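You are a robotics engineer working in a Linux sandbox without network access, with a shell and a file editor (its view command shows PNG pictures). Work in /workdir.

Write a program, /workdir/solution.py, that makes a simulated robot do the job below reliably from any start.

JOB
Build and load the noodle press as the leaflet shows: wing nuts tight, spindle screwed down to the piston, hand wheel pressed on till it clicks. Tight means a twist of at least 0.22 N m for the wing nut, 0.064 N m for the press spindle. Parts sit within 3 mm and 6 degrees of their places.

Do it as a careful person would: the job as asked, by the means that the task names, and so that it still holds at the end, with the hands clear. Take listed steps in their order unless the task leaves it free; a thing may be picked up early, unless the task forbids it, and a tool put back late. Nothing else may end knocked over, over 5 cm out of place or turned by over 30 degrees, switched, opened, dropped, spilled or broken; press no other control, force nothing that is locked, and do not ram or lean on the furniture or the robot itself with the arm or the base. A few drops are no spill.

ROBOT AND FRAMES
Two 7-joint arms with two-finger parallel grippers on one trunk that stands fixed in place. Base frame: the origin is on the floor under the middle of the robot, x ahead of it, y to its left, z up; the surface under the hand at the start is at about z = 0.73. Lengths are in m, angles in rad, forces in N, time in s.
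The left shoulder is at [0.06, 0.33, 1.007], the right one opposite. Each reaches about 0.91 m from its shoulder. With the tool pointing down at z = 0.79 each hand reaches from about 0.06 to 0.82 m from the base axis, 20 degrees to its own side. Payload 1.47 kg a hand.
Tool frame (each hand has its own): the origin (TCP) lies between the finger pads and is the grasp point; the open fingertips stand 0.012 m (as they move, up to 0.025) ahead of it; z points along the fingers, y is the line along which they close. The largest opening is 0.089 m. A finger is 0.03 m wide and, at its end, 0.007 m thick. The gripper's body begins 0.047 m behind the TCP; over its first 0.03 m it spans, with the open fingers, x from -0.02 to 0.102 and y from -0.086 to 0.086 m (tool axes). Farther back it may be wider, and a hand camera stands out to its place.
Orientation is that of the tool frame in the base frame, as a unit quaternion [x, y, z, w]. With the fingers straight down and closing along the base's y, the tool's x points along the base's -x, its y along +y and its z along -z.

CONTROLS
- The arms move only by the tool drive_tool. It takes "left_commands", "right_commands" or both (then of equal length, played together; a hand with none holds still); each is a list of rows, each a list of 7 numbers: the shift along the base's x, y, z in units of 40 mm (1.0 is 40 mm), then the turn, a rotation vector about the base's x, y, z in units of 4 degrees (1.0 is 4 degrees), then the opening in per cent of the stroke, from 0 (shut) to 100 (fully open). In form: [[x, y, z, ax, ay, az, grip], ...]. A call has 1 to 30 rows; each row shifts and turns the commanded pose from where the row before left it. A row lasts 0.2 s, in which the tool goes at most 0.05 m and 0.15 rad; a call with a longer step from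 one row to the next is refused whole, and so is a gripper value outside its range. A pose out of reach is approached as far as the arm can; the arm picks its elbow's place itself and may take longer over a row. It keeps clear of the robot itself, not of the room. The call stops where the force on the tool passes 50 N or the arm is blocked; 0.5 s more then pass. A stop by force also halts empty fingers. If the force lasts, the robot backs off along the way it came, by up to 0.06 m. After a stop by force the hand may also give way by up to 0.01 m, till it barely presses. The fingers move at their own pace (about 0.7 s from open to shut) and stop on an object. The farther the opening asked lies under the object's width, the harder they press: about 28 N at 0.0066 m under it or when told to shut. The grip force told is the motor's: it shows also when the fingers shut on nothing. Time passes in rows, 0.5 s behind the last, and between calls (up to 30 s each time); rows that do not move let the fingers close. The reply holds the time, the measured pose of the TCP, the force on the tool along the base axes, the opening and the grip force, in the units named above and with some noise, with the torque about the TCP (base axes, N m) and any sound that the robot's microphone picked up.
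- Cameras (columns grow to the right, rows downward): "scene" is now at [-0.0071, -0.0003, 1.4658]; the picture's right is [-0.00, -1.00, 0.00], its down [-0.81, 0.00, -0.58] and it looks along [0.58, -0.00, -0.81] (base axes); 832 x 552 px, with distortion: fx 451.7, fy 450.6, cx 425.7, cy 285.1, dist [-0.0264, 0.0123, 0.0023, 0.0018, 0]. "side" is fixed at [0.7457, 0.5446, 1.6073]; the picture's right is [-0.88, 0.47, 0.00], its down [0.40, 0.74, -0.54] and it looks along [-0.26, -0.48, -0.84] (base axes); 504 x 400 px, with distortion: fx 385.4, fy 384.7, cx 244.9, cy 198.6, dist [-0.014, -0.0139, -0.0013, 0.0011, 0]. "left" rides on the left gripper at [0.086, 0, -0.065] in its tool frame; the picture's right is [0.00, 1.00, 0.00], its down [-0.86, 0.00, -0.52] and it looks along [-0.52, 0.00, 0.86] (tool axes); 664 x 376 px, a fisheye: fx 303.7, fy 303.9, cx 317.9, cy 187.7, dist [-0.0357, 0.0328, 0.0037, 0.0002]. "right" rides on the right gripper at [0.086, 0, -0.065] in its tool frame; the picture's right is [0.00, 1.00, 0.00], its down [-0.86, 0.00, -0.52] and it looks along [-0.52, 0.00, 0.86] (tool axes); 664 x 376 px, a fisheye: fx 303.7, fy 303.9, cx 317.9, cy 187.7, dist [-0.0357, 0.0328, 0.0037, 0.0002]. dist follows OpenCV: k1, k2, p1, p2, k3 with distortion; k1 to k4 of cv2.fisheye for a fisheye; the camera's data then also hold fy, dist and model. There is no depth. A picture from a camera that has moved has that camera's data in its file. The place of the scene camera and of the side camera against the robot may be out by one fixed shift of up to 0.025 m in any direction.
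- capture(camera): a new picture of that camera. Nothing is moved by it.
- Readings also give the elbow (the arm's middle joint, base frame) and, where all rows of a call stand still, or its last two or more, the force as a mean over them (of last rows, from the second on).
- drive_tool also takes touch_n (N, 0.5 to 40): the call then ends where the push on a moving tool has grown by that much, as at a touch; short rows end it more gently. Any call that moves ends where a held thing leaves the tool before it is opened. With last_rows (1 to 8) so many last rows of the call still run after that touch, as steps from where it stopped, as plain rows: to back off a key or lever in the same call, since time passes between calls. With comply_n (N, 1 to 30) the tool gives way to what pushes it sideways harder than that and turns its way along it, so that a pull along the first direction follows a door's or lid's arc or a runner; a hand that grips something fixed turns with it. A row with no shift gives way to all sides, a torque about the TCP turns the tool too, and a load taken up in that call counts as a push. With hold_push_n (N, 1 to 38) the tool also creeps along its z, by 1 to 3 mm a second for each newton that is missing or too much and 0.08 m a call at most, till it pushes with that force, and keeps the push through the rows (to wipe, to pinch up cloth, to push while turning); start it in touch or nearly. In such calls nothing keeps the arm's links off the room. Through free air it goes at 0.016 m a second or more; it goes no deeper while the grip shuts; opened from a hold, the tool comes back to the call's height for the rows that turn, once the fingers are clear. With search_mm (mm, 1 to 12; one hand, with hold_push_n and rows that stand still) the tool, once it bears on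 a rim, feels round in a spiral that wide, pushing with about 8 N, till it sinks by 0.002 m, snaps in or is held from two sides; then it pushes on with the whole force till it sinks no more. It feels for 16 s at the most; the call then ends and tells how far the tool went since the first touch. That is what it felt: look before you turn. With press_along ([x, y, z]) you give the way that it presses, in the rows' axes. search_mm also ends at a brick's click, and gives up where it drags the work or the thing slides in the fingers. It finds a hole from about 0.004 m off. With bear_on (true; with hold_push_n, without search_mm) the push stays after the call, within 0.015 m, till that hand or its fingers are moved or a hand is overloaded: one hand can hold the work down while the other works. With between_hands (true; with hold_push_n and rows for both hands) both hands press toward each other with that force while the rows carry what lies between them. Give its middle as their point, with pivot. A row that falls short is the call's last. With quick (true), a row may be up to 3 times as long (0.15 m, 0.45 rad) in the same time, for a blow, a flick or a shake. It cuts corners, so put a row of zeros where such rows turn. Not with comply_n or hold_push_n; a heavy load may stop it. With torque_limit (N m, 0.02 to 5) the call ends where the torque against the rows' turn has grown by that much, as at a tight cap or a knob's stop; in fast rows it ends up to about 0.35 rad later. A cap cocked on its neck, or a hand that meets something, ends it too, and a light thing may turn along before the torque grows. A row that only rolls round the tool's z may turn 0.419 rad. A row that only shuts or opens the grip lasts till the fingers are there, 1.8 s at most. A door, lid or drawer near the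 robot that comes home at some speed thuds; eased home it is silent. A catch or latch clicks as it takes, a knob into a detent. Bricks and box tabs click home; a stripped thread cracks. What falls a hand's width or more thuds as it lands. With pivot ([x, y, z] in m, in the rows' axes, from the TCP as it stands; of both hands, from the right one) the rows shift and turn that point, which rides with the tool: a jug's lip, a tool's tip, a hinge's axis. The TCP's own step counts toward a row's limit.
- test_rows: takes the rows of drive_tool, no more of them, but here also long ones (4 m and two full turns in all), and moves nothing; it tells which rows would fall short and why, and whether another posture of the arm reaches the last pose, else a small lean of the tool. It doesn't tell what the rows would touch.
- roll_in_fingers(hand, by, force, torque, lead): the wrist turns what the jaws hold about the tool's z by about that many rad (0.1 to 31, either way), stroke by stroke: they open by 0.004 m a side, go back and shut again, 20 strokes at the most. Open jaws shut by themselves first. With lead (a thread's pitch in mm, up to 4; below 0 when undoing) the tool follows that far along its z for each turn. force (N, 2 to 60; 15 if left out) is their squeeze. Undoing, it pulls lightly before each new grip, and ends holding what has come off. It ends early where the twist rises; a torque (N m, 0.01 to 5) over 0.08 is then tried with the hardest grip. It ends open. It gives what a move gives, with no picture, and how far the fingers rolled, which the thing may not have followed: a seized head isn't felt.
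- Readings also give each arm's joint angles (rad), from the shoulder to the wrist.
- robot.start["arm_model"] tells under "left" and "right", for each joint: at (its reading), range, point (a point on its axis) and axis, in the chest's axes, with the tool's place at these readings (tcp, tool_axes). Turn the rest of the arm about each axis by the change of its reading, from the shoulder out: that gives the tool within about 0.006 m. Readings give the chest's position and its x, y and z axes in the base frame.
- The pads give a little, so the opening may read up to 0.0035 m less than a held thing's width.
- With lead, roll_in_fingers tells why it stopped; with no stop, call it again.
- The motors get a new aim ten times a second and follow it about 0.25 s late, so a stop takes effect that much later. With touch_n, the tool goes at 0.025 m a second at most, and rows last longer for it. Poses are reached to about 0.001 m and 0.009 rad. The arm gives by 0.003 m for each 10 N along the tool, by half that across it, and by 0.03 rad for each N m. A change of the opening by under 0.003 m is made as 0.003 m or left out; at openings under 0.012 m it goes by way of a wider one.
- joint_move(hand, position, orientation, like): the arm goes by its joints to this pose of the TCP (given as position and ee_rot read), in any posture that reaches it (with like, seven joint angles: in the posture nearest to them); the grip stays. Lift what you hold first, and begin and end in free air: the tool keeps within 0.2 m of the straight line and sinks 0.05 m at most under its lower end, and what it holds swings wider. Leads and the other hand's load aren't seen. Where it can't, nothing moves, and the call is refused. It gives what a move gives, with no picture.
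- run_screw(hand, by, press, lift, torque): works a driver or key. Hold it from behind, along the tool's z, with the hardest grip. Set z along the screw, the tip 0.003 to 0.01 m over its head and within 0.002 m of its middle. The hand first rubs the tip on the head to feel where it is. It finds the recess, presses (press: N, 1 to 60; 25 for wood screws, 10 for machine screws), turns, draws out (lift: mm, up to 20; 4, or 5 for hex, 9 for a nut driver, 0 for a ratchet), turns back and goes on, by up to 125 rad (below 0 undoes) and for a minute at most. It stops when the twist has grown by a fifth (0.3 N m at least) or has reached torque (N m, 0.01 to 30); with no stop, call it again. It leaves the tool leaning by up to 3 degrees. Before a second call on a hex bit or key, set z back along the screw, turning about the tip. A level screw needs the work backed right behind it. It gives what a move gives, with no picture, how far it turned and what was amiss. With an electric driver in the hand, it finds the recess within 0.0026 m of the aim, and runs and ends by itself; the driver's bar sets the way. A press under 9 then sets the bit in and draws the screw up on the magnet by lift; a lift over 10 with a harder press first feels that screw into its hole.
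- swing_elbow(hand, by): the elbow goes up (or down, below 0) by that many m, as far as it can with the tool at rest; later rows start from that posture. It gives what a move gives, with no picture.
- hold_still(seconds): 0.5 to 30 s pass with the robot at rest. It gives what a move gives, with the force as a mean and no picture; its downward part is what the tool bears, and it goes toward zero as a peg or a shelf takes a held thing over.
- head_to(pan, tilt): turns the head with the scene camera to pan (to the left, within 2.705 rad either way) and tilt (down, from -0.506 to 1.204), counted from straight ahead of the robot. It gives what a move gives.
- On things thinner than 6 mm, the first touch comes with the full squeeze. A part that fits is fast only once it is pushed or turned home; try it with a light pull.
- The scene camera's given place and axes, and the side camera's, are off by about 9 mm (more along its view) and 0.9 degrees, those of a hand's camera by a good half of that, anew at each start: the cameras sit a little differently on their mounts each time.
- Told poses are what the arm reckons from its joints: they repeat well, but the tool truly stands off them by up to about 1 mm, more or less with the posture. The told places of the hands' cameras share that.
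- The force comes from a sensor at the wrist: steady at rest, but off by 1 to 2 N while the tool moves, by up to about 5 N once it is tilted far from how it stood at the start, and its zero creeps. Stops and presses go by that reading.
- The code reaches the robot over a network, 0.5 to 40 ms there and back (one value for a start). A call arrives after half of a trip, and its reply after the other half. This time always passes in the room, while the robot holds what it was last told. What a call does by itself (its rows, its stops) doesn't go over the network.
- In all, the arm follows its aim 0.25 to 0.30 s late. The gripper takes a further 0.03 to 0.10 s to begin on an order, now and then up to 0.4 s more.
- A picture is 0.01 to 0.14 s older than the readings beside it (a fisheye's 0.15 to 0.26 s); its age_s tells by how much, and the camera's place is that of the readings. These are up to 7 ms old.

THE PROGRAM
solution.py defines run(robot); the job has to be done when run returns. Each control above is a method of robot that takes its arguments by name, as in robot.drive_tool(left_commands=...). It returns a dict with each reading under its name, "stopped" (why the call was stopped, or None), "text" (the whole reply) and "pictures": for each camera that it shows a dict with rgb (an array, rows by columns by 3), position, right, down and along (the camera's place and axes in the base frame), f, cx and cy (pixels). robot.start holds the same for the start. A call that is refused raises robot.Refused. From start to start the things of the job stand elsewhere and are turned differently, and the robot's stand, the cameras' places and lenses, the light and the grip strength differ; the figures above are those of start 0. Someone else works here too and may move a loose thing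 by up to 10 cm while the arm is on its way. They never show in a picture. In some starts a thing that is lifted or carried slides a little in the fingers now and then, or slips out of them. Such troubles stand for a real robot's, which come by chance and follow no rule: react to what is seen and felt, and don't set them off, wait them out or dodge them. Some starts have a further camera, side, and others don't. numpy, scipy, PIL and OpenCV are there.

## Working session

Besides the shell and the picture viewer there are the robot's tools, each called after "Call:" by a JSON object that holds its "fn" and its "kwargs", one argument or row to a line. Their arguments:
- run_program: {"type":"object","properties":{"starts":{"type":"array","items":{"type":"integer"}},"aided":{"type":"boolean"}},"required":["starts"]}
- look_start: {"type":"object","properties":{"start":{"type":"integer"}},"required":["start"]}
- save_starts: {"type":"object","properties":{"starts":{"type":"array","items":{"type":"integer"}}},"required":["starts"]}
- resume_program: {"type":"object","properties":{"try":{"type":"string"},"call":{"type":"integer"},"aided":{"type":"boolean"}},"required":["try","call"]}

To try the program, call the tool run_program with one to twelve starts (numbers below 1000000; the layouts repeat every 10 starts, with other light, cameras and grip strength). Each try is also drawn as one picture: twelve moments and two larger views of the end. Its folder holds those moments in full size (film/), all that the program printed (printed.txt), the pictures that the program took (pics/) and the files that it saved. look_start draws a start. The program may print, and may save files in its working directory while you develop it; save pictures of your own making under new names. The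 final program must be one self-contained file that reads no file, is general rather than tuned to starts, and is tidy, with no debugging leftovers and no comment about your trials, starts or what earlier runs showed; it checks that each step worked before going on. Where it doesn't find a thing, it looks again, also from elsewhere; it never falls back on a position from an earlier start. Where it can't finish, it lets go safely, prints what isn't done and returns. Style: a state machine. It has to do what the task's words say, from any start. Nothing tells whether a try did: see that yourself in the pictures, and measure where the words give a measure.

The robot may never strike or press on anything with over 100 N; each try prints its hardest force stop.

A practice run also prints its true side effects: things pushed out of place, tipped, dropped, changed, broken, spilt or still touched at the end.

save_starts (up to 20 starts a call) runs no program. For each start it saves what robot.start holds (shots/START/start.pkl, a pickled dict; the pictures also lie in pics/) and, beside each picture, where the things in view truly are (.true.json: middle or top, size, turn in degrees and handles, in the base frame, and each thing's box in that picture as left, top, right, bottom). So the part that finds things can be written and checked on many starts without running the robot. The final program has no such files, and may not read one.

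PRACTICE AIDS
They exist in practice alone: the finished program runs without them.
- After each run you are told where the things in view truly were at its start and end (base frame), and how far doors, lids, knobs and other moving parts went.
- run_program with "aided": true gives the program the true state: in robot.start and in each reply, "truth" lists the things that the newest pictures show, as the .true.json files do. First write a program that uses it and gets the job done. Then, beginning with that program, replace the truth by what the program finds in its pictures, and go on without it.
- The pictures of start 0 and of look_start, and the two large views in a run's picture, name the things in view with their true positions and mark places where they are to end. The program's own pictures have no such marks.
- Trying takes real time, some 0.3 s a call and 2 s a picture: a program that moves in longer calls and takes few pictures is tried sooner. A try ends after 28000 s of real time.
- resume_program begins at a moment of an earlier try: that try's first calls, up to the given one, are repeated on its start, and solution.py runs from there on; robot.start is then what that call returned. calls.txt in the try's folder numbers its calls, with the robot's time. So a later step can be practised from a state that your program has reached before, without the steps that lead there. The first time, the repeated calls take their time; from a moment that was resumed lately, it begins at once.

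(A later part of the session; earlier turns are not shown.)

```bash
cd /workdir && ls src && wc -l src/* && cat build.sh && cat src/00_head* src/10_* src/20_*
```

```text
00_head.py
10_geometry.py
20_parts.py
30_view.py
40_mount.py
50_find.py
60_arm.py
70_plan.py
80_steps.py
85_bench.py
90_job.py
    13 src/00_head.py
   236 src/10_geometry.py
   140 src/20_parts.py
   192 src/30_view.py
    66 src/40_mount.py
   239 src/50_find.py
   189 src/60_arm.py
   332 src/70_plan.py
    60 src/80_steps.py
   136 src/85_bench.py
   484 src/90_job.py
  2087 total
#!/bin/bash
# build.sh final  |  build.sh "python settings" [experiment.py]
cd /workdir
if [ "$1" = final ]; then cat src/*.py > solution.py; else
{ cat src/*.py; echo; echo "STOP=99; TMAX=9999; PRELOAD=None; SKIP=(); RESUME=None; EXPERIMENT=None; STATES='survey choose approach take carry align insert release check recover search give_up finish screw tighten press loosen wipe divert'.split()"; echo "$1"; cat devtail.py; [ -n "$2" ] && cat "$2"; } > solution.py; fi
python3 -c "import ast;ast.parse(open('solution.py').read())"
"""Builds and loads the noodle press as its leaflet shows."""

import contextlib
import functools
import itertools
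from dataclasses import dataclass, field, replace

import cv2
import numpy as np
from scipy.optimize import least_squares
from scipy.spatial import cKDTree
from scipy.spatial.transform import Rotation

# ---------------------------------------------------------------- geometry

UP = np.array([0.0, 0.0, 1.0])
SKIN_STEP = 0.004
EDGE_STEP = 0.003
GRAZE = 0.0003
RANDOM = np.random.default_rng(0)


def frame(position=(0, 0, 0), rotation=None):
    pose = np.eye(4)
    pose[:3, 3] = position
    if rotation is not None:
        pose[:3, :3] = rotation
    return pose


def turn(axes, *degrees):
    return frame(rotation=Rotation.from_euler(axes, np.squeeze(degrees), degrees=True).as_matrix())


def standing(x, y, z, yaw=0.0):
    return frame((x, y, z)) @ turn("z", yaw)


def carry(pose, points):
    return np.asarray(points) @ pose[:3, :3].T + pose[:3, 3]


def shifted(pose, shift):
    return frame(shift) @ pose


def twisted(pose, twist):
    """The pose shifted by twist[:3] and turned about its own origin by twist[3:]."""
    return frame(pose[:3, 3] + twist[:3], Rotation.from_rotvec(twist[3:]).as_matrix() @ pose[:3, :3])


def yaw_of(pose):
    """Heading of the x axis in degrees, taken from the y axis so that a lean does not disturb it."""
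    return np.degrees(np.arctan2(-pose[0, 1], pose[1, 1]))


def tilt_of(pose):
    return np.degrees(np.arccos(np.clip(pose[2, 2], -1, 1)))


def gap(a, b):
    return float(np.linalg.norm(a[:3, 3] - b[:3, 3]))


def wrapped(degrees, period=360.0):
    return (degrees + period / 2) % period - period / 2


def spaced(low, high, step):
    return np.linspace(low, high, max(2, int(np.ceil(abs(high - low) / step)) + 1))


def grid(*axes):
    return np.stack(np.meshgrid(*axes, indexing="ij"), -1).reshape(-1, len(axes))


def noise(*size):
    return RANDOM.standard_normal(size)


def segment(a, b):
    """Points inside the line from a to b, each with the line's direction."""
    a, b = np.asarray(a, float), np.asarray(b, float)
    length = np.linalg.norm(b - a)
    count = max(1, int(length / EDGE_STEP))
    along = (np.arange(count)[:, None] + 0.5) / count
    return np.hstack([a + along * (b - a), np.tile((b - a) / length, (count, 1))])


class Tube:
    """An upright cylinder with an optional bore."""

    def __init__(self, colour, outer, inner, low, high, x=0.0, y=0.0, drawn=True):
        self.colour, self.outer, self.inner, self.low, self.high = colour, outer, inner, low, high
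        self.centre, self.drawn = np.array([x, y, 0.0]), drawn

    def circle(self, radius, z, step):
        count = max(16, int(2 * np.pi * radius / step))
        angle = np.arange(count) * 2 * np.pi / count
        cos, sin = np.cos(angle), np.sin(angle)
        return np.column_stack([self.centre[0] + radius * cos, self.centre[1] + radius * sin, z + 0 * cos,
                                -sin, cos, 0 * cos])

    def edges(self):
        radii = [self.outer, self.inner] if self.inner else [self.outer]
        return np.vstack([self.circle(r, z, EDGE_STEP) for r in radii for z in (self.low, self.high)])

    def patches(self):
        """Small convex pieces that make up the solid, each by its corners."""
        rims = np.stack([self.circle(r, z, np.inf)[:, :3] for r in (self.outer, self.inner) for z in (self.low, self.high)], 1)
        return np.hstack([rims, np.roll(rims, 1, 0)])

    def outline(self, eye):
        away = eye[:2] - self.centre[:2]
        distance = np.linalg.norm(away)
        if distance < 1.5 * self.outer:
            return []
        angles = np.arctan2(away[1], away[0]) + np.arccos(self.outer / distance) * np.array([-1, 1])
        feet = [self.centre + self.outer * np.array([np.cos(a), np.sin(a), 0]) for a in angles]
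        return [segment(foot + self.low * UP, foot + self.high * UP) for foot in feet]

    def skin(self):
        walls = [(r, z) for r in (self.outer, self.inner) if r for z in spaced(self.low, self.high, SKIN_STEP)]
        ends = [(r, z) for r in spaced(self.inner, self.outer, SKIN_STEP) for z in (self.low, self.high)]
        return np.vstack([self.circle(r, z, SKIN_STEP)[:, :3] for r, z in sorted(set(walls + ends))])

    def distance(self, points):
        """How far the points are at least outside the solid; below zero inside it."""
        radius = np.linalg.norm(points[:, :2] - self.centre[:2], axis=1)
        bore = self.inner - radius if self.inner else radius - self.outer
        return np.max([radius - self.outer, bore, self.low - points[:, 2], points[:, 2] - self.high], 0)

    def blocks(self, start, ray):
        start = start - self.centre
        a = (ray[:, :2] ** 2).sum(1) + 1e-12
        b = (start[:, :2] * ray[:, :2]).sum(1)
        c = (start[:, :2] ** 2).sum(1)

        def within(radius):
            root = np.sqrt(np.maximum(b * b - a * (c - radius * radius), 0))
            return (-b - root) / a, (-b + root) / a

        ends = (np.array([[self.low + GRAZE], [self.high - GRAZE]]) - start[:, 2]) / (ray[:, 2] + 1e-12)
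        enter, leave = within(self.outer - GRAZE)
        enter = np.maximum(np.maximum(enter, ends.min(0)), 0)
        leave = np.minimum(np.minimum(leave, ends.max(0)), 1)
        if not self.inner:
            return leave > enter
        bore_in, bore_out = within(self.inner + GRAZE)
        return (leave > enter) & ((enter < bore_in) | (leave > bore_out))


class Prism:
    """A convex outline in the x-z plane, drawn out along y."""

    def __init__(self, colour, corners, y_low, y_high, drawn=True):
        self.colour, self.drawn = colour, drawn
        self.sides = (min(y_low, y_high), max(y_low, y_high))
        self.corners = np.array(corners, float)
        self.spans = list(zip(self.corners, np.roll(self.corners, -1, 0)))
        planes = [[0, -1, 0, self.sides[0]], [0, 1, 0, -self.sides[1]]]
        for a, b in self.spans:
            normal = np.array([b[1] - a[1], a[0] - b[0]]) / np.linalg.norm(b - a)
            normal *= np.sign(normal @ (a - self.corners.mean(0)))
            planes.append([normal[0], 0, normal[1], -normal @ a])
        self.planes = np.array(planes)
        self.vertices = np.array([(x, y, z) for x, z in corners for y in self.sides])

    def edges(self):
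        lines = [segment((a[0], y, a[1]), (b[0], y, b[1])) for a, b in self.spans for y in self.sides]
        return np.vstack(lines + [segment((x, self.sides[0], z), (x, self.sides[1], z)) for x, z in self.corners])

    def patches(self):
        return self.edges()[None, :, :3]

    def outline(self, eye):
        return []

    def skin(self):
        low, high = self.corners.min(0), self.corners.max(0)
        ends = grid(spaced(low[0], high[0], SKIN_STEP), self.sides, spaced(low[1], high[1], SKIN_STEP))
        rim = np.vstack([a + spaced(0, 1, SKIN_STEP / np.linalg.norm(b - a))[1:, None] * (b - a) for a, b in self.spans])
        walls = [np.insert(rim, 1, y, axis=1) for y in spaced(*self.sides, SKIN_STEP)[1:-1]]
        return np.vstack([ends[self.distance(ends) < 1e-6], *walls])

    def distance(self, points):
        return (self.planes[:, :3] @ points.T + self.planes[:, 3:]).max(0)

    def blocks(self, start, ray):
        speed = ray @ self.planes[:, :3].T + 1e-12
        cross = -(start @ self.planes[:, :3].T + self.planes[:, 3] + GRAZE) / speed
        return np.where(speed > 0, cross, 1).min(1) > np.where(speed < 0, cross, 0).max(1)


def box(colour, xs, ys, zs, drawn=True):
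    return Prism(colour, [(xs[0], zs[0]), (xs[1], zs[0]), (xs[1], zs[1]), (xs[0], zs[1])], *ys, drawn)


class Shape:
    """A rigid union of solids, with the edges that a camera can see on it and points all over its surface."""

    def __init__(self, *solids):
        self.solids = solids
        skins = [solid.skin() for solid in solids]
        skins = [skin[~self.buried(skin, solid, -1e-4)] for solid, skin in zip(solids, skins)]
        self.skin = np.vstack(skins)
        self.colours = np.concatenate([[solid.colour] * len(skin) for solid, skin in zip(solids, skins)])
        self.low, self.high = self.skin.min(0), self.skin.max(0)
        self.middle = (self.low + self.high) / 2
        self.radius = np.linalg.norm(self.skin - self.middle, axis=1).max()
        self.round = all(isinstance(solid, Tube) for solid in solids)

    def fixed_edges(self):
        return np.vstack([self.exposed(solid, solid.edges()) for solid in self.solids if solid.drawn])

    def halo(self):
        """Points in the air close around the shape."""
        points = grid(*[spaced(low - 0.007, high + 0.007, 0.003) for low, high in zip(self.low, self.high)])
        return points[self.holds(points, 0.007) & ~self.holds(points, 0.003)]

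    def buried(self, points, own, margin):
        return np.any([np.zeros(len(points), bool)] + [s.distance(points) < margin for s in self.solids if s is not own], 0)

    def exposed(self, solid, edges):
        return edges[~self.buried(edges[:, :3], solid, 1e-4)]

    def edges(self, eye):
        outlines = [self.exposed(s, line) for s in self.solids if s.drawn for line in s.outline(eye)]
        return np.vstack([self.fixed_edges, *outlines])

    def holds(self, points, margin=0.0):
        return self.buried(points, None, margin)

    def hides(self, pose, points, eye):
        """Which of the points this shape, standing at the pose, hides from the eye."""
        rays = eye - points
        to_middle = carry(pose, self.middle) - points
        along = np.clip((to_middle * rays).sum(1) / (rays * rays).sum(1), 0, 1)
        near = np.linalg.norm(to_middle - along[:, None] * rays, axis=1) < self.radius
        if near.any():
            start, ray = carry(np.linalg.inv(pose), points[near]), rays[near] @ pose[:3, :3]
            near[near] = np.any([solid.blocks(start, ray) for solid in self.solids], 0)
        return near


# ---------------------------------------------------------------- the parts and the hand

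TABLE = 0.730
PLATE = 0.014
RING_TOP = PLATE + 0.004
ROD_X, ROD_Y, ROD_TOP = 0.095, 0.013, 0.176
DIE_X, DIE_Y = 0.0885, -0.0315
EYE = 0.012
RIB = 0.024
SIDES = (-1, 1)


def die(colour):
    return Shape(Tube(colour, 0.026, 0.0213, 0.012, 0.024), Tube(colour, 0.0205, 0.017, 0, 0.0119),
                 Tube(colour, 0.017, 0, 0, 0.004, drawn=False))


def cross_piece(outer, inner, height):
    """The yoke or the bridge: a middle ring with a bar and an eye on either side."""
    bars = [box("steel", (side * (outer - 0.004), side * 0.086), (-0.0105, 0.0105), (0, EYE)) for side in SIDES]
    eyes = [Tube("steel", 0.0147, 0.005, 0, EYE, x=side * ROD_X) for side in SIDES]
    return Shape(Tube("steel", outer, inner, 0, height), *bars, *eyes)


def wing(side):
    corners = [(0.008, 0.001), (0.020, 0.009), (0.021, 0.0215), (0.012, 0.0215), (0.008, 0.010)]
    return Prism("brass", [(side * x, z) for x, z in corners], -0.002, 0.002)


SHAPES = {
    "base": Shape(Tube("green", 0.0425, 0.0395, PLATE, RING_TOP - 0.001, y=ROD_Y),
                  box("green", (-0.125, 0.125), (-0.065, 0.065), (0, PLATE - 0.002)),
                  box("green", (-0.123, 0.123), (-0.063, 0.063), (0.001, PLATE), drawn=False),
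                  *[Tube("green", 0.0252, 0.022, PLATE, RING_TOP, side * DIE_X, DIE_Y) for side in SIDES],
                  *[Tube("chrome", 0.004, 0, PLATE, ROD_TOP, side * ROD_X, ROD_Y) for side in SIDES]),
    "rod": Shape(Tube("chrome", 0.004, 0, PLATE, ROD_TOP)),
    "stand": Shape(Tube("beech", 0.018, 0.0067, 0.012, 0.041, x=0.045),
                   box("beech", (-0.085, 0.085), (-0.035, 0.035), (0, 0.012)),
                   box("beech", (-0.046, -0.034), (-0.028, 0.028), (0.012, RIB))),
    "bowl": Shape(Tube("blue", 0.045, 0.042, 0.026, 0.029), Tube("white", 0.043, 0.040, 0.016, 0.0259, drawn=False),
                  Tube("white", 0.040, 0.037, 0.003, 0.016, drawn=False), Tube("white", 0.037, 0, 0, 0.003, drawn=False)),
    "sieve": Shape(Tube("bamboo", 0.0295, 0.0265, 0, 0.038), Tube("bamboo", 0.0264, 0, 0.001, 0.003, drawn=False)),
    "short pillar": Shape(Tube("walnut", 0.0123, 0.005, 0, 0.050)),
    "long pillar": Shape(Tube("walnut", 0.0123, 0.005, 0, 0.070)),
    "yoke": cross_piece(0.0293, 0.0217, EYE),
    "bridge": cross_piece(0.016, 0.0065, 0.020),
    "brass die": die("brass"),
    "copper die": die("copper"),
    "black die": die("black"),
    "seal": Shape(Tube("red", 0.020, 0.017, 0, 0.004)),
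    "barrel": Shape(Tube("brass", 0.020, 0.0173, 0, 0.050)),
    "dough": Shape(Tube("white", 0.016, 0, 0.003, 0.045), Tube("white", 0.013, 0, 0, 0.048)),
    "piston": Shape(Tube("walnut", 0.0165, 0, 0, 0.024)),
    "wing nut": Shape(Tube("brass", 0.009, 0.0043, 0, 0.010), wing(-1), wing(1)),
    "spindle": Shape(Tube("chrome", 0.014, 0, 0.0521, 0.064), Tube("chrome", 0.005, 0, 0, 0.016),
                     Tube("chrome", 0.006, 0, 0.016, 0.052), Tube("chrome", 0.0048, 0, 0.0641, 0.075)),
    "wheel": Shape(Tube("red", 0.0288, 0.022, 0.002, 0.0118), Tube("red", 0.0268, 0.024, 0.012, 0.014),
                   Tube("red", 0.011, 0.006, 0, 0.014), Tube("red", 0.0218, 0.0112, 0.001, 0.008, drawn=False)),
    "leaflet": Shape(Prism("white", [(0, 0), (0.165, 0), (0.165, 0.286)], -0.212, 0.212)),
}

# Brightness, red over green and green over blue of each material, as logarithms against the table's: middle and spread.
TINTS = {
    "table": ((-0.2, 0.01, 0.02), (0.5, 0.05, 0.09)),
    "side table": ((-0.3, -0.40, -0.10), (0.5, 0.10, 0.10)),
    "brass": ((-0.70, 0.15, 0.65), (0.6, 0.12, 0.28)),
    "copper": ((-0.90, 0.52, 0.23), (0.6, 0.18, 0.20)),
    "black": ((-1.20, -0.10, -0.26), (0.6, 0.08, 0.12)),
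    "steel": ((-0.25, -0.10, -0.24), (0.6, 0.05, 0.08)),
    "chrome": ((-0.35, -0.08, -0.17), (0.6, 0.05, 0.09)),
    "white": ((0.00, -0.07, -0.17), (0.4, 0.04, 0.06)),
    "blue": ((-0.30, -0.11, -0.33), (0.5, 0.06, 0.12)),
    "walnut": ((-0.65, 0.24, 0.13), (0.5, 0.08, 0.12)),
    "red": ((-0.85, 0.75, -0.08), (0.5, 0.30, 0.18)),
    "bamboo": ((-0.70, 0.08, 0.16), (0.4, 0.05, 0.10)),
    "beech": ((-0.30, 0.14, 0.10), (0.4, 0.07, 0.10)),
    "green": ((-0.90, -0.32, -0.14), (0.5, 0.08, 0.10)),
}


def likeness(tint, colour):
    middle, spread = TINTS[colour]
    return np.exp((tint - np.float32(middle)) ** 2 @ (-0.5 / np.float32(spread) ** 2))


@dataclass(eq=False)
class Thing:
    kind: str
    pose: np.ndarray
    score: float = 0.0
    missing: bool = False

    @property
    def shape(self):
        return SHAPES[self.kind]

    @property
    def middle(self):
        return carry(self.pose, self.shape.middle)

    @property
    def skin(self):
        return carry(self.pose, self.shape.skin)

    def holds(self, points, margin=0.0):
        return self.shape.holds(carry(np.linalg.inv(self.pose), points), margin)


FULL_OPENING = 0.089
FINGERS = [4, 5, 8, 9]
PAD_SETBACK = 0.0015


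def fingertip(opening):
    """How far the fingertips stand ahead of the TCP: the fingers swing on links."""
    return np.sqrt(0.055 ** 2 - (opening / 2 - 0.009) ** 2) - 0.0296


@functools.cache
def hand_shape(opening_mm):
    half, tip = opening_mm / 2000, fingertip(opening_mm / 1000)
    knuckle = np.interp(half, (0, 0.0155, 0.029, 0.0445), (0.055, 0.068, 0.077, 0.087))
    solids = [Prism("dark", [(-0.022, -0.047), (0.022, -0.047), (0.038, -0.14), (0.038, -0.17), (-0.038, -0.17),
                             (-0.038, -0.14)], -0.053, 0.053),
              box("dark", (-0.058, -0.028), (-0.018, 0.018), (-0.135, -0.087)),
              Prism("dark", [(0.076, -0.076), (0.098, -0.063), (0.113, -0.088), (0.091, -0.101)], -0.014, 0.014),
              Prism("dark", [(0.036, -0.116), (0.082, -0.089), (0.088, -0.098), (0.038, -0.129)], -0.006, 0.006)]
    for side in SIDES:
        solids += [box("dark", (-0.015, 0.015), (side * half, side * (half + 0.007)), (tip - 0.008, tip)),
                   box("dark", (-0.016, 0.016), (side * half, side * (half + 0.013)), (tip - 0.045, tip - 0.008)),
                   box("dark", (-0.015, 0.015), (side * half, side * (half + 0.026)), (tip - 0.066, tip - 0.042)),
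                   box("dark", (-0.009, 0.009), (side * (half + 0.02), side * knuckle), (tip - 0.092, tip - 0.056))]
    return Shape(*solids)


@functools.cache
def finger_shape(opening_mm):
    return Shape(*hand_shape(opening_mm).solids[4:])
```

```bash
cd /workdir && cat src/30_* src/40_*
```

```text
# ---------------------------------------------------------------- pictures

SHADES = np.float32([[1 / 3, 1 / 3, 1 / 3], [1, -1, 0], [0, 1, -1]])


def sampled(image, pixels):
    flat = pixels.reshape(-1, 2).astype(np.float32)
    padded = np.resize(flat, (-(-len(flat) // 1024), 1024, 2))
    values = cv2.remap(image, padded, None, cv2.INTER_LINEAR, borderMode=cv2.BORDER_REPLICATE)
    return values.reshape(-1, *image.shape[2:])[:len(flat)].reshape(*pixels.shape[:-1], *image.shape[2:]).astype(np.float32)


def as_bytes(*shares):
    return (255 * np.dstack(shares) + 0.5).astype(np.uint8)


def camera_axes(picture):
    return Rotation.from_matrix(np.column_stack([picture["right"], picture["down"], picture["along"]])).as_matrix()


class View:
    """One picture of a hand camera, with the hand's pose and opening when it was taken."""

    def __init__(self, picture, tool, opening, mount):
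        self.pose = frame(tool[:3, 3], camera_axes(picture)) @ mount
        self.tool, self.opening = tool, opening
        self.focal = np.array([picture["f"], picture["fy"]])
        self.centre = np.array([picture["cx"], picture["cy"]])
        self.lens = np.r_[np.asarray(picture["dist"])[::-1], 1.0]
        self.rgb = np.asarray(picture["rgb"])
        smooth = cv2.GaussianBlur(self.rgb.astype(np.float32), (0, 0), 0.8)
        dx, dy = (cv2.Sobel(smooth, cv2.CV_32F, *order, scale=1 / 8) for order in ((1, 0), (0, 1)))
        tensor = np.dstack([(dx * dx).sum(2), (dx * dy).sum(2), (dy * dy).sum(2), (0.025 * (smooth.mean(2) + 40)) ** 2])
        self.tensor = (tensor * np.minimum(8, 32000 / (tensor[..., 0] + tensor[..., 2] + 1))[..., None]).round().astype(np.int16)
        self.smooth = smooth.round().astype(np.uint8)
        self.open_sky = self.unmasked()

    @property
    def eye(self):
        return self.pose[:3, 3]

    def table(self):
        """The colour of the bare table in this picture."""
        pixels = self.project(grid(spaced(0.25, 0.78, 0.008), spaced(-0.4, 0.45, 0.008), [TABLE]))
        colours = sampled(self.smooth, pixels[self.covers(pixels)])
        wooden = (colours[:, 0] > 1.1 * colours[:, 2]) & (colours[:, 0] > 0.9 * colours[:, 1]) & (colours[:, 1] > 60)
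        return np.median(colours[wooden], 0) if wooden.sum() > 50 else np.array([165.0, 148.0, 115.0])

    def tint(self, colours):
        """For each colour: its brightness, red over green and green over blue, as logarithms against the table's."""
        return np.log((colours + np.float32(8)) / np.float32(self.table + 8)) @ SHADES.T

    def outline(self, things, wanted=lambda solid: True):
        """1 where the wanted solids of the things lie in the picture."""
        mask = np.zeros(self.rgb.shape[:2], np.uint8)
        for thing in things:
            for solid in filter(wanted, thing.shape.solids):
                pixels = self.project(carry(thing.pose, solid.patches))
                for spot in pixels.round().astype(np.int32):
                    cv2.fillConvexPoly(mask, cv2.convexHull(spot), 1)
        return cv2.dilate(mask, np.ones((5, 5)))

    def hide(self, thing):
        self.open_sky = self.open_sky * (1 - self.outline([thing]))

    def project(self, points):
        eye, axes, lens, focal, centre = (values.astype(points.dtype) for values in
                                          (self.eye, self.pose[:3, :3], self.lens, self.focal, self.centre))
        local = (points - eye) @ axes
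        across = np.hypot(local[..., 0], local[..., 1]) + 1e-12
        angle = np.minimum(np.arctan2(across, local[..., 2]), 1.5)
        return local[..., :2] * (angle * np.polyval(lens, angle * angle) / across)[..., None] * focal + centre

    def rays(self, pixels):
        """Unit directions in the camera's own axes."""
        flat = (pixels - self.centre) / self.focal
        bent = np.linalg.norm(flat, axis=1) + 1e-12
        angle = bent
        for _ in range(8):
            angle = bent / np.polyval(self.lens, angle * angle)
        return np.column_stack([flat * (np.sin(angle) / bent)[:, None], np.cos(angle)])

    def unmasked(self):
        """1 where the picture shows the room, 0 on the fingers and outside the lens's circle."""
        mask = np.zeros(self.rgb.shape[:2], np.uint8)
        cv2.circle(mask, tuple(int(c) for c in self.centre), int(1.03 * self.focal[0]), 1, -1)
        mask[:2] = mask[-2:] = mask[:, :2] = mask[:, -2:] = 0
        for solid in finger_shape(round(1000 * self.opening)).solids:
            outline = cv2.convexHull(self.project(carry(self.tool, solid.edges()[:, :3])).astype(np.int32))
            cv2.fillConvexPoly(mask, outline, 0)
        return cv2.erode(mask, np.ones((5, 5)))

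    def covers(self, pixels):
        return sampled(self.open_sky, pixels) > 0.5

    def nearness(self, points, distance):
        """A weight for each point: 1 up to the distance from the camera, falling quickly beyond."""
        away = points - np.float32(self.eye)
        return np.minimum(distance ** 2 / np.einsum("...i,...i", away, away), 1) ** 2


class Edges:
    """The visible edges of a shape in one view, each with the picture's edges that lie across it."""

    def __init__(self, view, shape, pose, others, reach, held=False):
        local = shape.edges(carry(np.linalg.inv(pose), view.eye))
        points, tangents = carry(pose, local[:, :3]), local[:, 3:] @ pose[:3, :3].T
        pixels = view.project(points)
        along = view.project(points + 1e-4 * tangents) - pixels
        scale = np.linalg.norm(view.focal) / np.sqrt(2) / np.linalg.norm(points - view.eye, axis=1)
        length = np.linalg.norm(along, axis=1)
        seen = (length > 0.25e-4 * scale) & (view.covers(pixels) | held)
        blockers = [(shape, pose), *others] + [(finger_shape(round(1000 * view.opening)), view.tool)] * held
        for blocker, where in blockers:
            seen[seen] = ~blocker.hides(where, points[seen], view.eye - 0.03 * (view.eye - pose[:3, 3]))
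        self.view, self.points, self.pixels, self.scale = view, points[seen], pixels[seen], scale[seen]
        self.normals = along[seen, ::-1] * (1, -1) / length[seen, None]
        moved = np.stack([view.project(self.points + 1e-4 * axis) - self.pixels for axis in np.eye(3)], 1)
        self.slopes = (moved * self.normals[:, None]).sum(2) / 1e-4
        self.offsets, self.weights = self.crossings(int(reach * scale.max()) + 4) if seen.any() else [np.zeros((0, 6))] * 2

    def crossings(self, span):
        """Offsets (pixels) and weights of the six clearest picture edges along each normal."""
        steps = np.arange(-span, span + 1)
        xx, xy, yy, noise = np.moveaxis(
            sampled(self.view.tensor, self.pixels[:, None] + steps[:, None] * self.normals[:, None]), 2, 0)
        nx, ny = self.normals[:, :1], self.normals[:, 1:]
        energy = np.maximum(xx * nx * nx + 2 * xy * nx * ny + yy * ny * ny, 0)
        clarity = np.maximum(2 * energy - xx - yy, 0) / (xx + yy + 3 * noise)
        before, here, after = (np.sqrt(energy[:, k:len(steps) - 2 + k]) for k in range(3))
        weights = clarity[:, 1:-1] * ((here > before) & (here >= after))
        offsets = steps[1:-1] + np.clip(0.5 * (after - before) / np.maximum(2 * here - before - after, 1e-6), -0.5, 0.5)
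        best = np.argsort(-weights, axis=1)[:, :6]
        return np.take_along_axis(offsets, best, 1), np.take_along_axis(weights, best, 1)

    def jacobian(self, origin):
        """How each edge moves across itself, in pixels, as the shape shifts and turns about the origin."""
        return np.hstack([self.slopes, np.cross(self.points - origin, self.slopes)])


def agreement(offsets, weights, moves, blur):
    return weights * np.exp(-0.5 * ((offsets - moves[..., None]) / blur) ** 2)


def aligned(jacobian, offsets, weights, start, stiffness, blurs):
    """The parameters that lay the model's edges on the picture's, by soft matching with a shrinking blur."""
    step = start
    for blur in blurs:
        match = agreement(offsets, weights, jacobian @ step, blur)
        total = match.sum(1)
        target, trust = (match * offsets).sum(1) / (total + 1e-9), total / (total + 0.15)
        step = np.linalg.solve(jacobian.T @ (jacobian * trust[:, None]) + np.diag(stiffness), jacobian.T @ (trust * target))
    return step


ON_TABLE = np.eye(6)[[0, 1, 5]]
SLIDING = np.eye(6)[:2]
SHIFTING = np.eye(6)[:3]
UPRIGHT = np.eye(6)[[0, 1, 2, 5]]
FREE = np.eye(6)


def fit(shape, pose, views, freedoms, reach, others=(), held=False):
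    """The pose, within reach of the given one, whose edges match the views best, and the share that match."""
    score, turning = 0.0, np.abs(freedoms[:, 3:]).sum(1) > 0
    for scan in (reach, 0.0015, 0.0):
        edges = [Edges(view, shape, pose, others, scan, held) for view in views]
        offsets, weights = np.vstack([e.offsets for e in edges]), np.vstack([e.weights for e in edges])
        if len(offsets) < 12:
            return pose, 0.0
        jacobian = np.vstack([e.jacobian(pose[:3, 3]) for e in edges]) @ freedoms.T
        step = np.zeros(len(freedoms))
        if scan > 0.0015:
            pitch = max(0.0007, scan / 8)
            trials = grid(*[spaced(-scan, scan, pitch)] * 2)
            few = slice(None, None, 1 + len(offsets) // 400)
            blur = max(1.0, 0.6 * pitch * np.concatenate([e.scale for e in edges]).mean())
            trials = np.pad(trials, ((0, 0), (0, len(freedoms) - 2)))
            spread = np.where(turning, scan / shape.radius, scan) / 2
            for narrowing in (1.0, 0.5, 0.25, 0.0) if len(freedoms) > 2 else (0.0,):
                scores = agreement(offsets[few], weights[few], trials @ jacobian[few].T, blur).max(2).mean(1)
                leaders = trials[np.argsort(-scores)[:10]]
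                trials = np.vstack([leaders, np.repeat(leaders, 25, 0) + narrowing * spread * noise(250, len(freedoms))])
            step = leaders[0]
        stiffness = np.where(turning, 1 / 0.1 ** 2, 1 / 0.003 ** 2)
        step = aligned(jacobian, offsets, weights, step, stiffness, [2.0] * 4 + [1.4] * 4 + [1.0] * 5 if scan else [0.9] * 5)
        pose = twisted(pose, step @ freedoms)
        score = float(agreement(offsets, weights, jacobian @ step, 1.0).max(1).mean())
    return pose, score


# ---------------------------------------------------------------- how a camera sits on its mount

def matched_rays(views):
    """For each spot that two views both show: the two views' numbers and their rays toward it."""
    sift = cv2.SIFT_create(contrastThreshold=0.02, enable_precise_upscale=True)
    found = [sift.detectAndCompute(cv2.cvtColor(v.rgb, cv2.COLOR_RGB2GRAY), v.open_sky) for v in views]
    rays = [view.rays(cv2.KeyPoint_convert(spots)) for view, (spots, _) in zip(views, found)]
    pairs = [(i, j, rays[i][best.queryIdx], rays[j][best.trainIdx])
             for i, j in itertools.combinations(range(len(views)), 2)
             for best, second in cv2.BFMatcher().knnMatch(found[i][1], found[j][1], k=2)
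             if best.distance < 0.75 * second.distance]
    return [np.array(column) for column in zip(*pairs)]


def mount_error(views):
    """The correction to the camera's pose that makes the rays of its views meet."""
    first, second, first_rays, second_rays = matched_rays(views)
    told = np.array([view.pose for view in views])

    def misses(twist):
        poses = told @ twisted(np.eye(4), twist)
        a = np.einsum("nij,nj->ni", poses[first, :3, :3], first_rays)
        b = np.einsum("nij,nj->ni", poses[second, :3, :3], second_rays)
        between = poses[second, :3, 3] - poses[first, :3, 3]
        spread = np.sqrt((np.cross(a, between) ** 2 + np.cross(b, between) ** 2).sum(1))
        return views[0].focal[0] * (np.cross(a, b) * between).sum(1) / spread

    twist = np.zeros(6)
    for gate, scale in ((25, 3), (5, 1), (2.5, 0.5)):
        kept = np.abs(misses(twist)) < gate
        twist = least_squares(lambda x: misses(x)[kept], twist, loss="cauchy", f_scale=scale, x_scale=1e-3).x
    return twisted(np.eye(4), twist)


def landmarks(views):
    """The points of the room on which two views agree."""
    first, second, first_rays, second_rays = matched_rays(views)
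    poses = np.array([view.pose for view in views])
    a = np.einsum("nij,nj->ni", poses[first, :3, :3], first_rays)
    b = np.einsum("nij,nj->ni", poses[second, :3, :3], second_rays)
    between, normal = poses[second, :3, 3] - poses[first, :3, 3], np.cross(a, b)
    sine = np.linalg.norm(normal, axis=1) + 1e-9
    depth = (np.cross(between, b) * normal).sum(1) / sine ** 2
    good = (np.abs((between * normal).sum(1)) < 0.002 * sine) & (depth > 0) & (sine > 0.17)
    return (poses[first, :3, 3] + depth[:, None] * a)[good]


def find_leaflet(views):
    """The leaflet is the sloping plane that holds the most landmarks."""
    points = landmarks(views)
    points = points[(points[:, 2] > TABLE + 0.025) & (np.abs(points[:, 1]) < 0.42)]
    samples = points[RANDOM.integers(len(points), size=(300, 3))]
    normals = np.cross(samples[:, 1] - samples[:, 0], samples[:, 2] - samples[:, 0])
    normals /= np.linalg.norm(normals, axis=1, keepdims=True) + 1e-12
    near = np.abs(points @ normals.T - (samples[:, 0] * normals).sum(1)) < 0.002
    points = points[near[:, (near.sum(0) * (np.abs(normals[:, 2]) > 0.2)).argmax()]]
    points = points[cKDTree(points).query(points, 12)[0][:, -1] < 0.025]
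    middle = points.mean(0)
    normal = np.linalg.svd(points - middle, full_matrices=False)[2][2]
    normal *= np.sign(normal[0])
    pose = standing(middle[0], middle[1], TABLE, np.degrees(np.arctan2(normal[1], normal[0])))
    across = (points - middle) @ pose[:3, 1]
    foot = (middle[2] - TABLE) * normal[2] / np.linalg.norm(normal[:2])
    return Thing("leaflet", pose @ frame((foot, (across.min() + across.max()) / 2, 0)))
```

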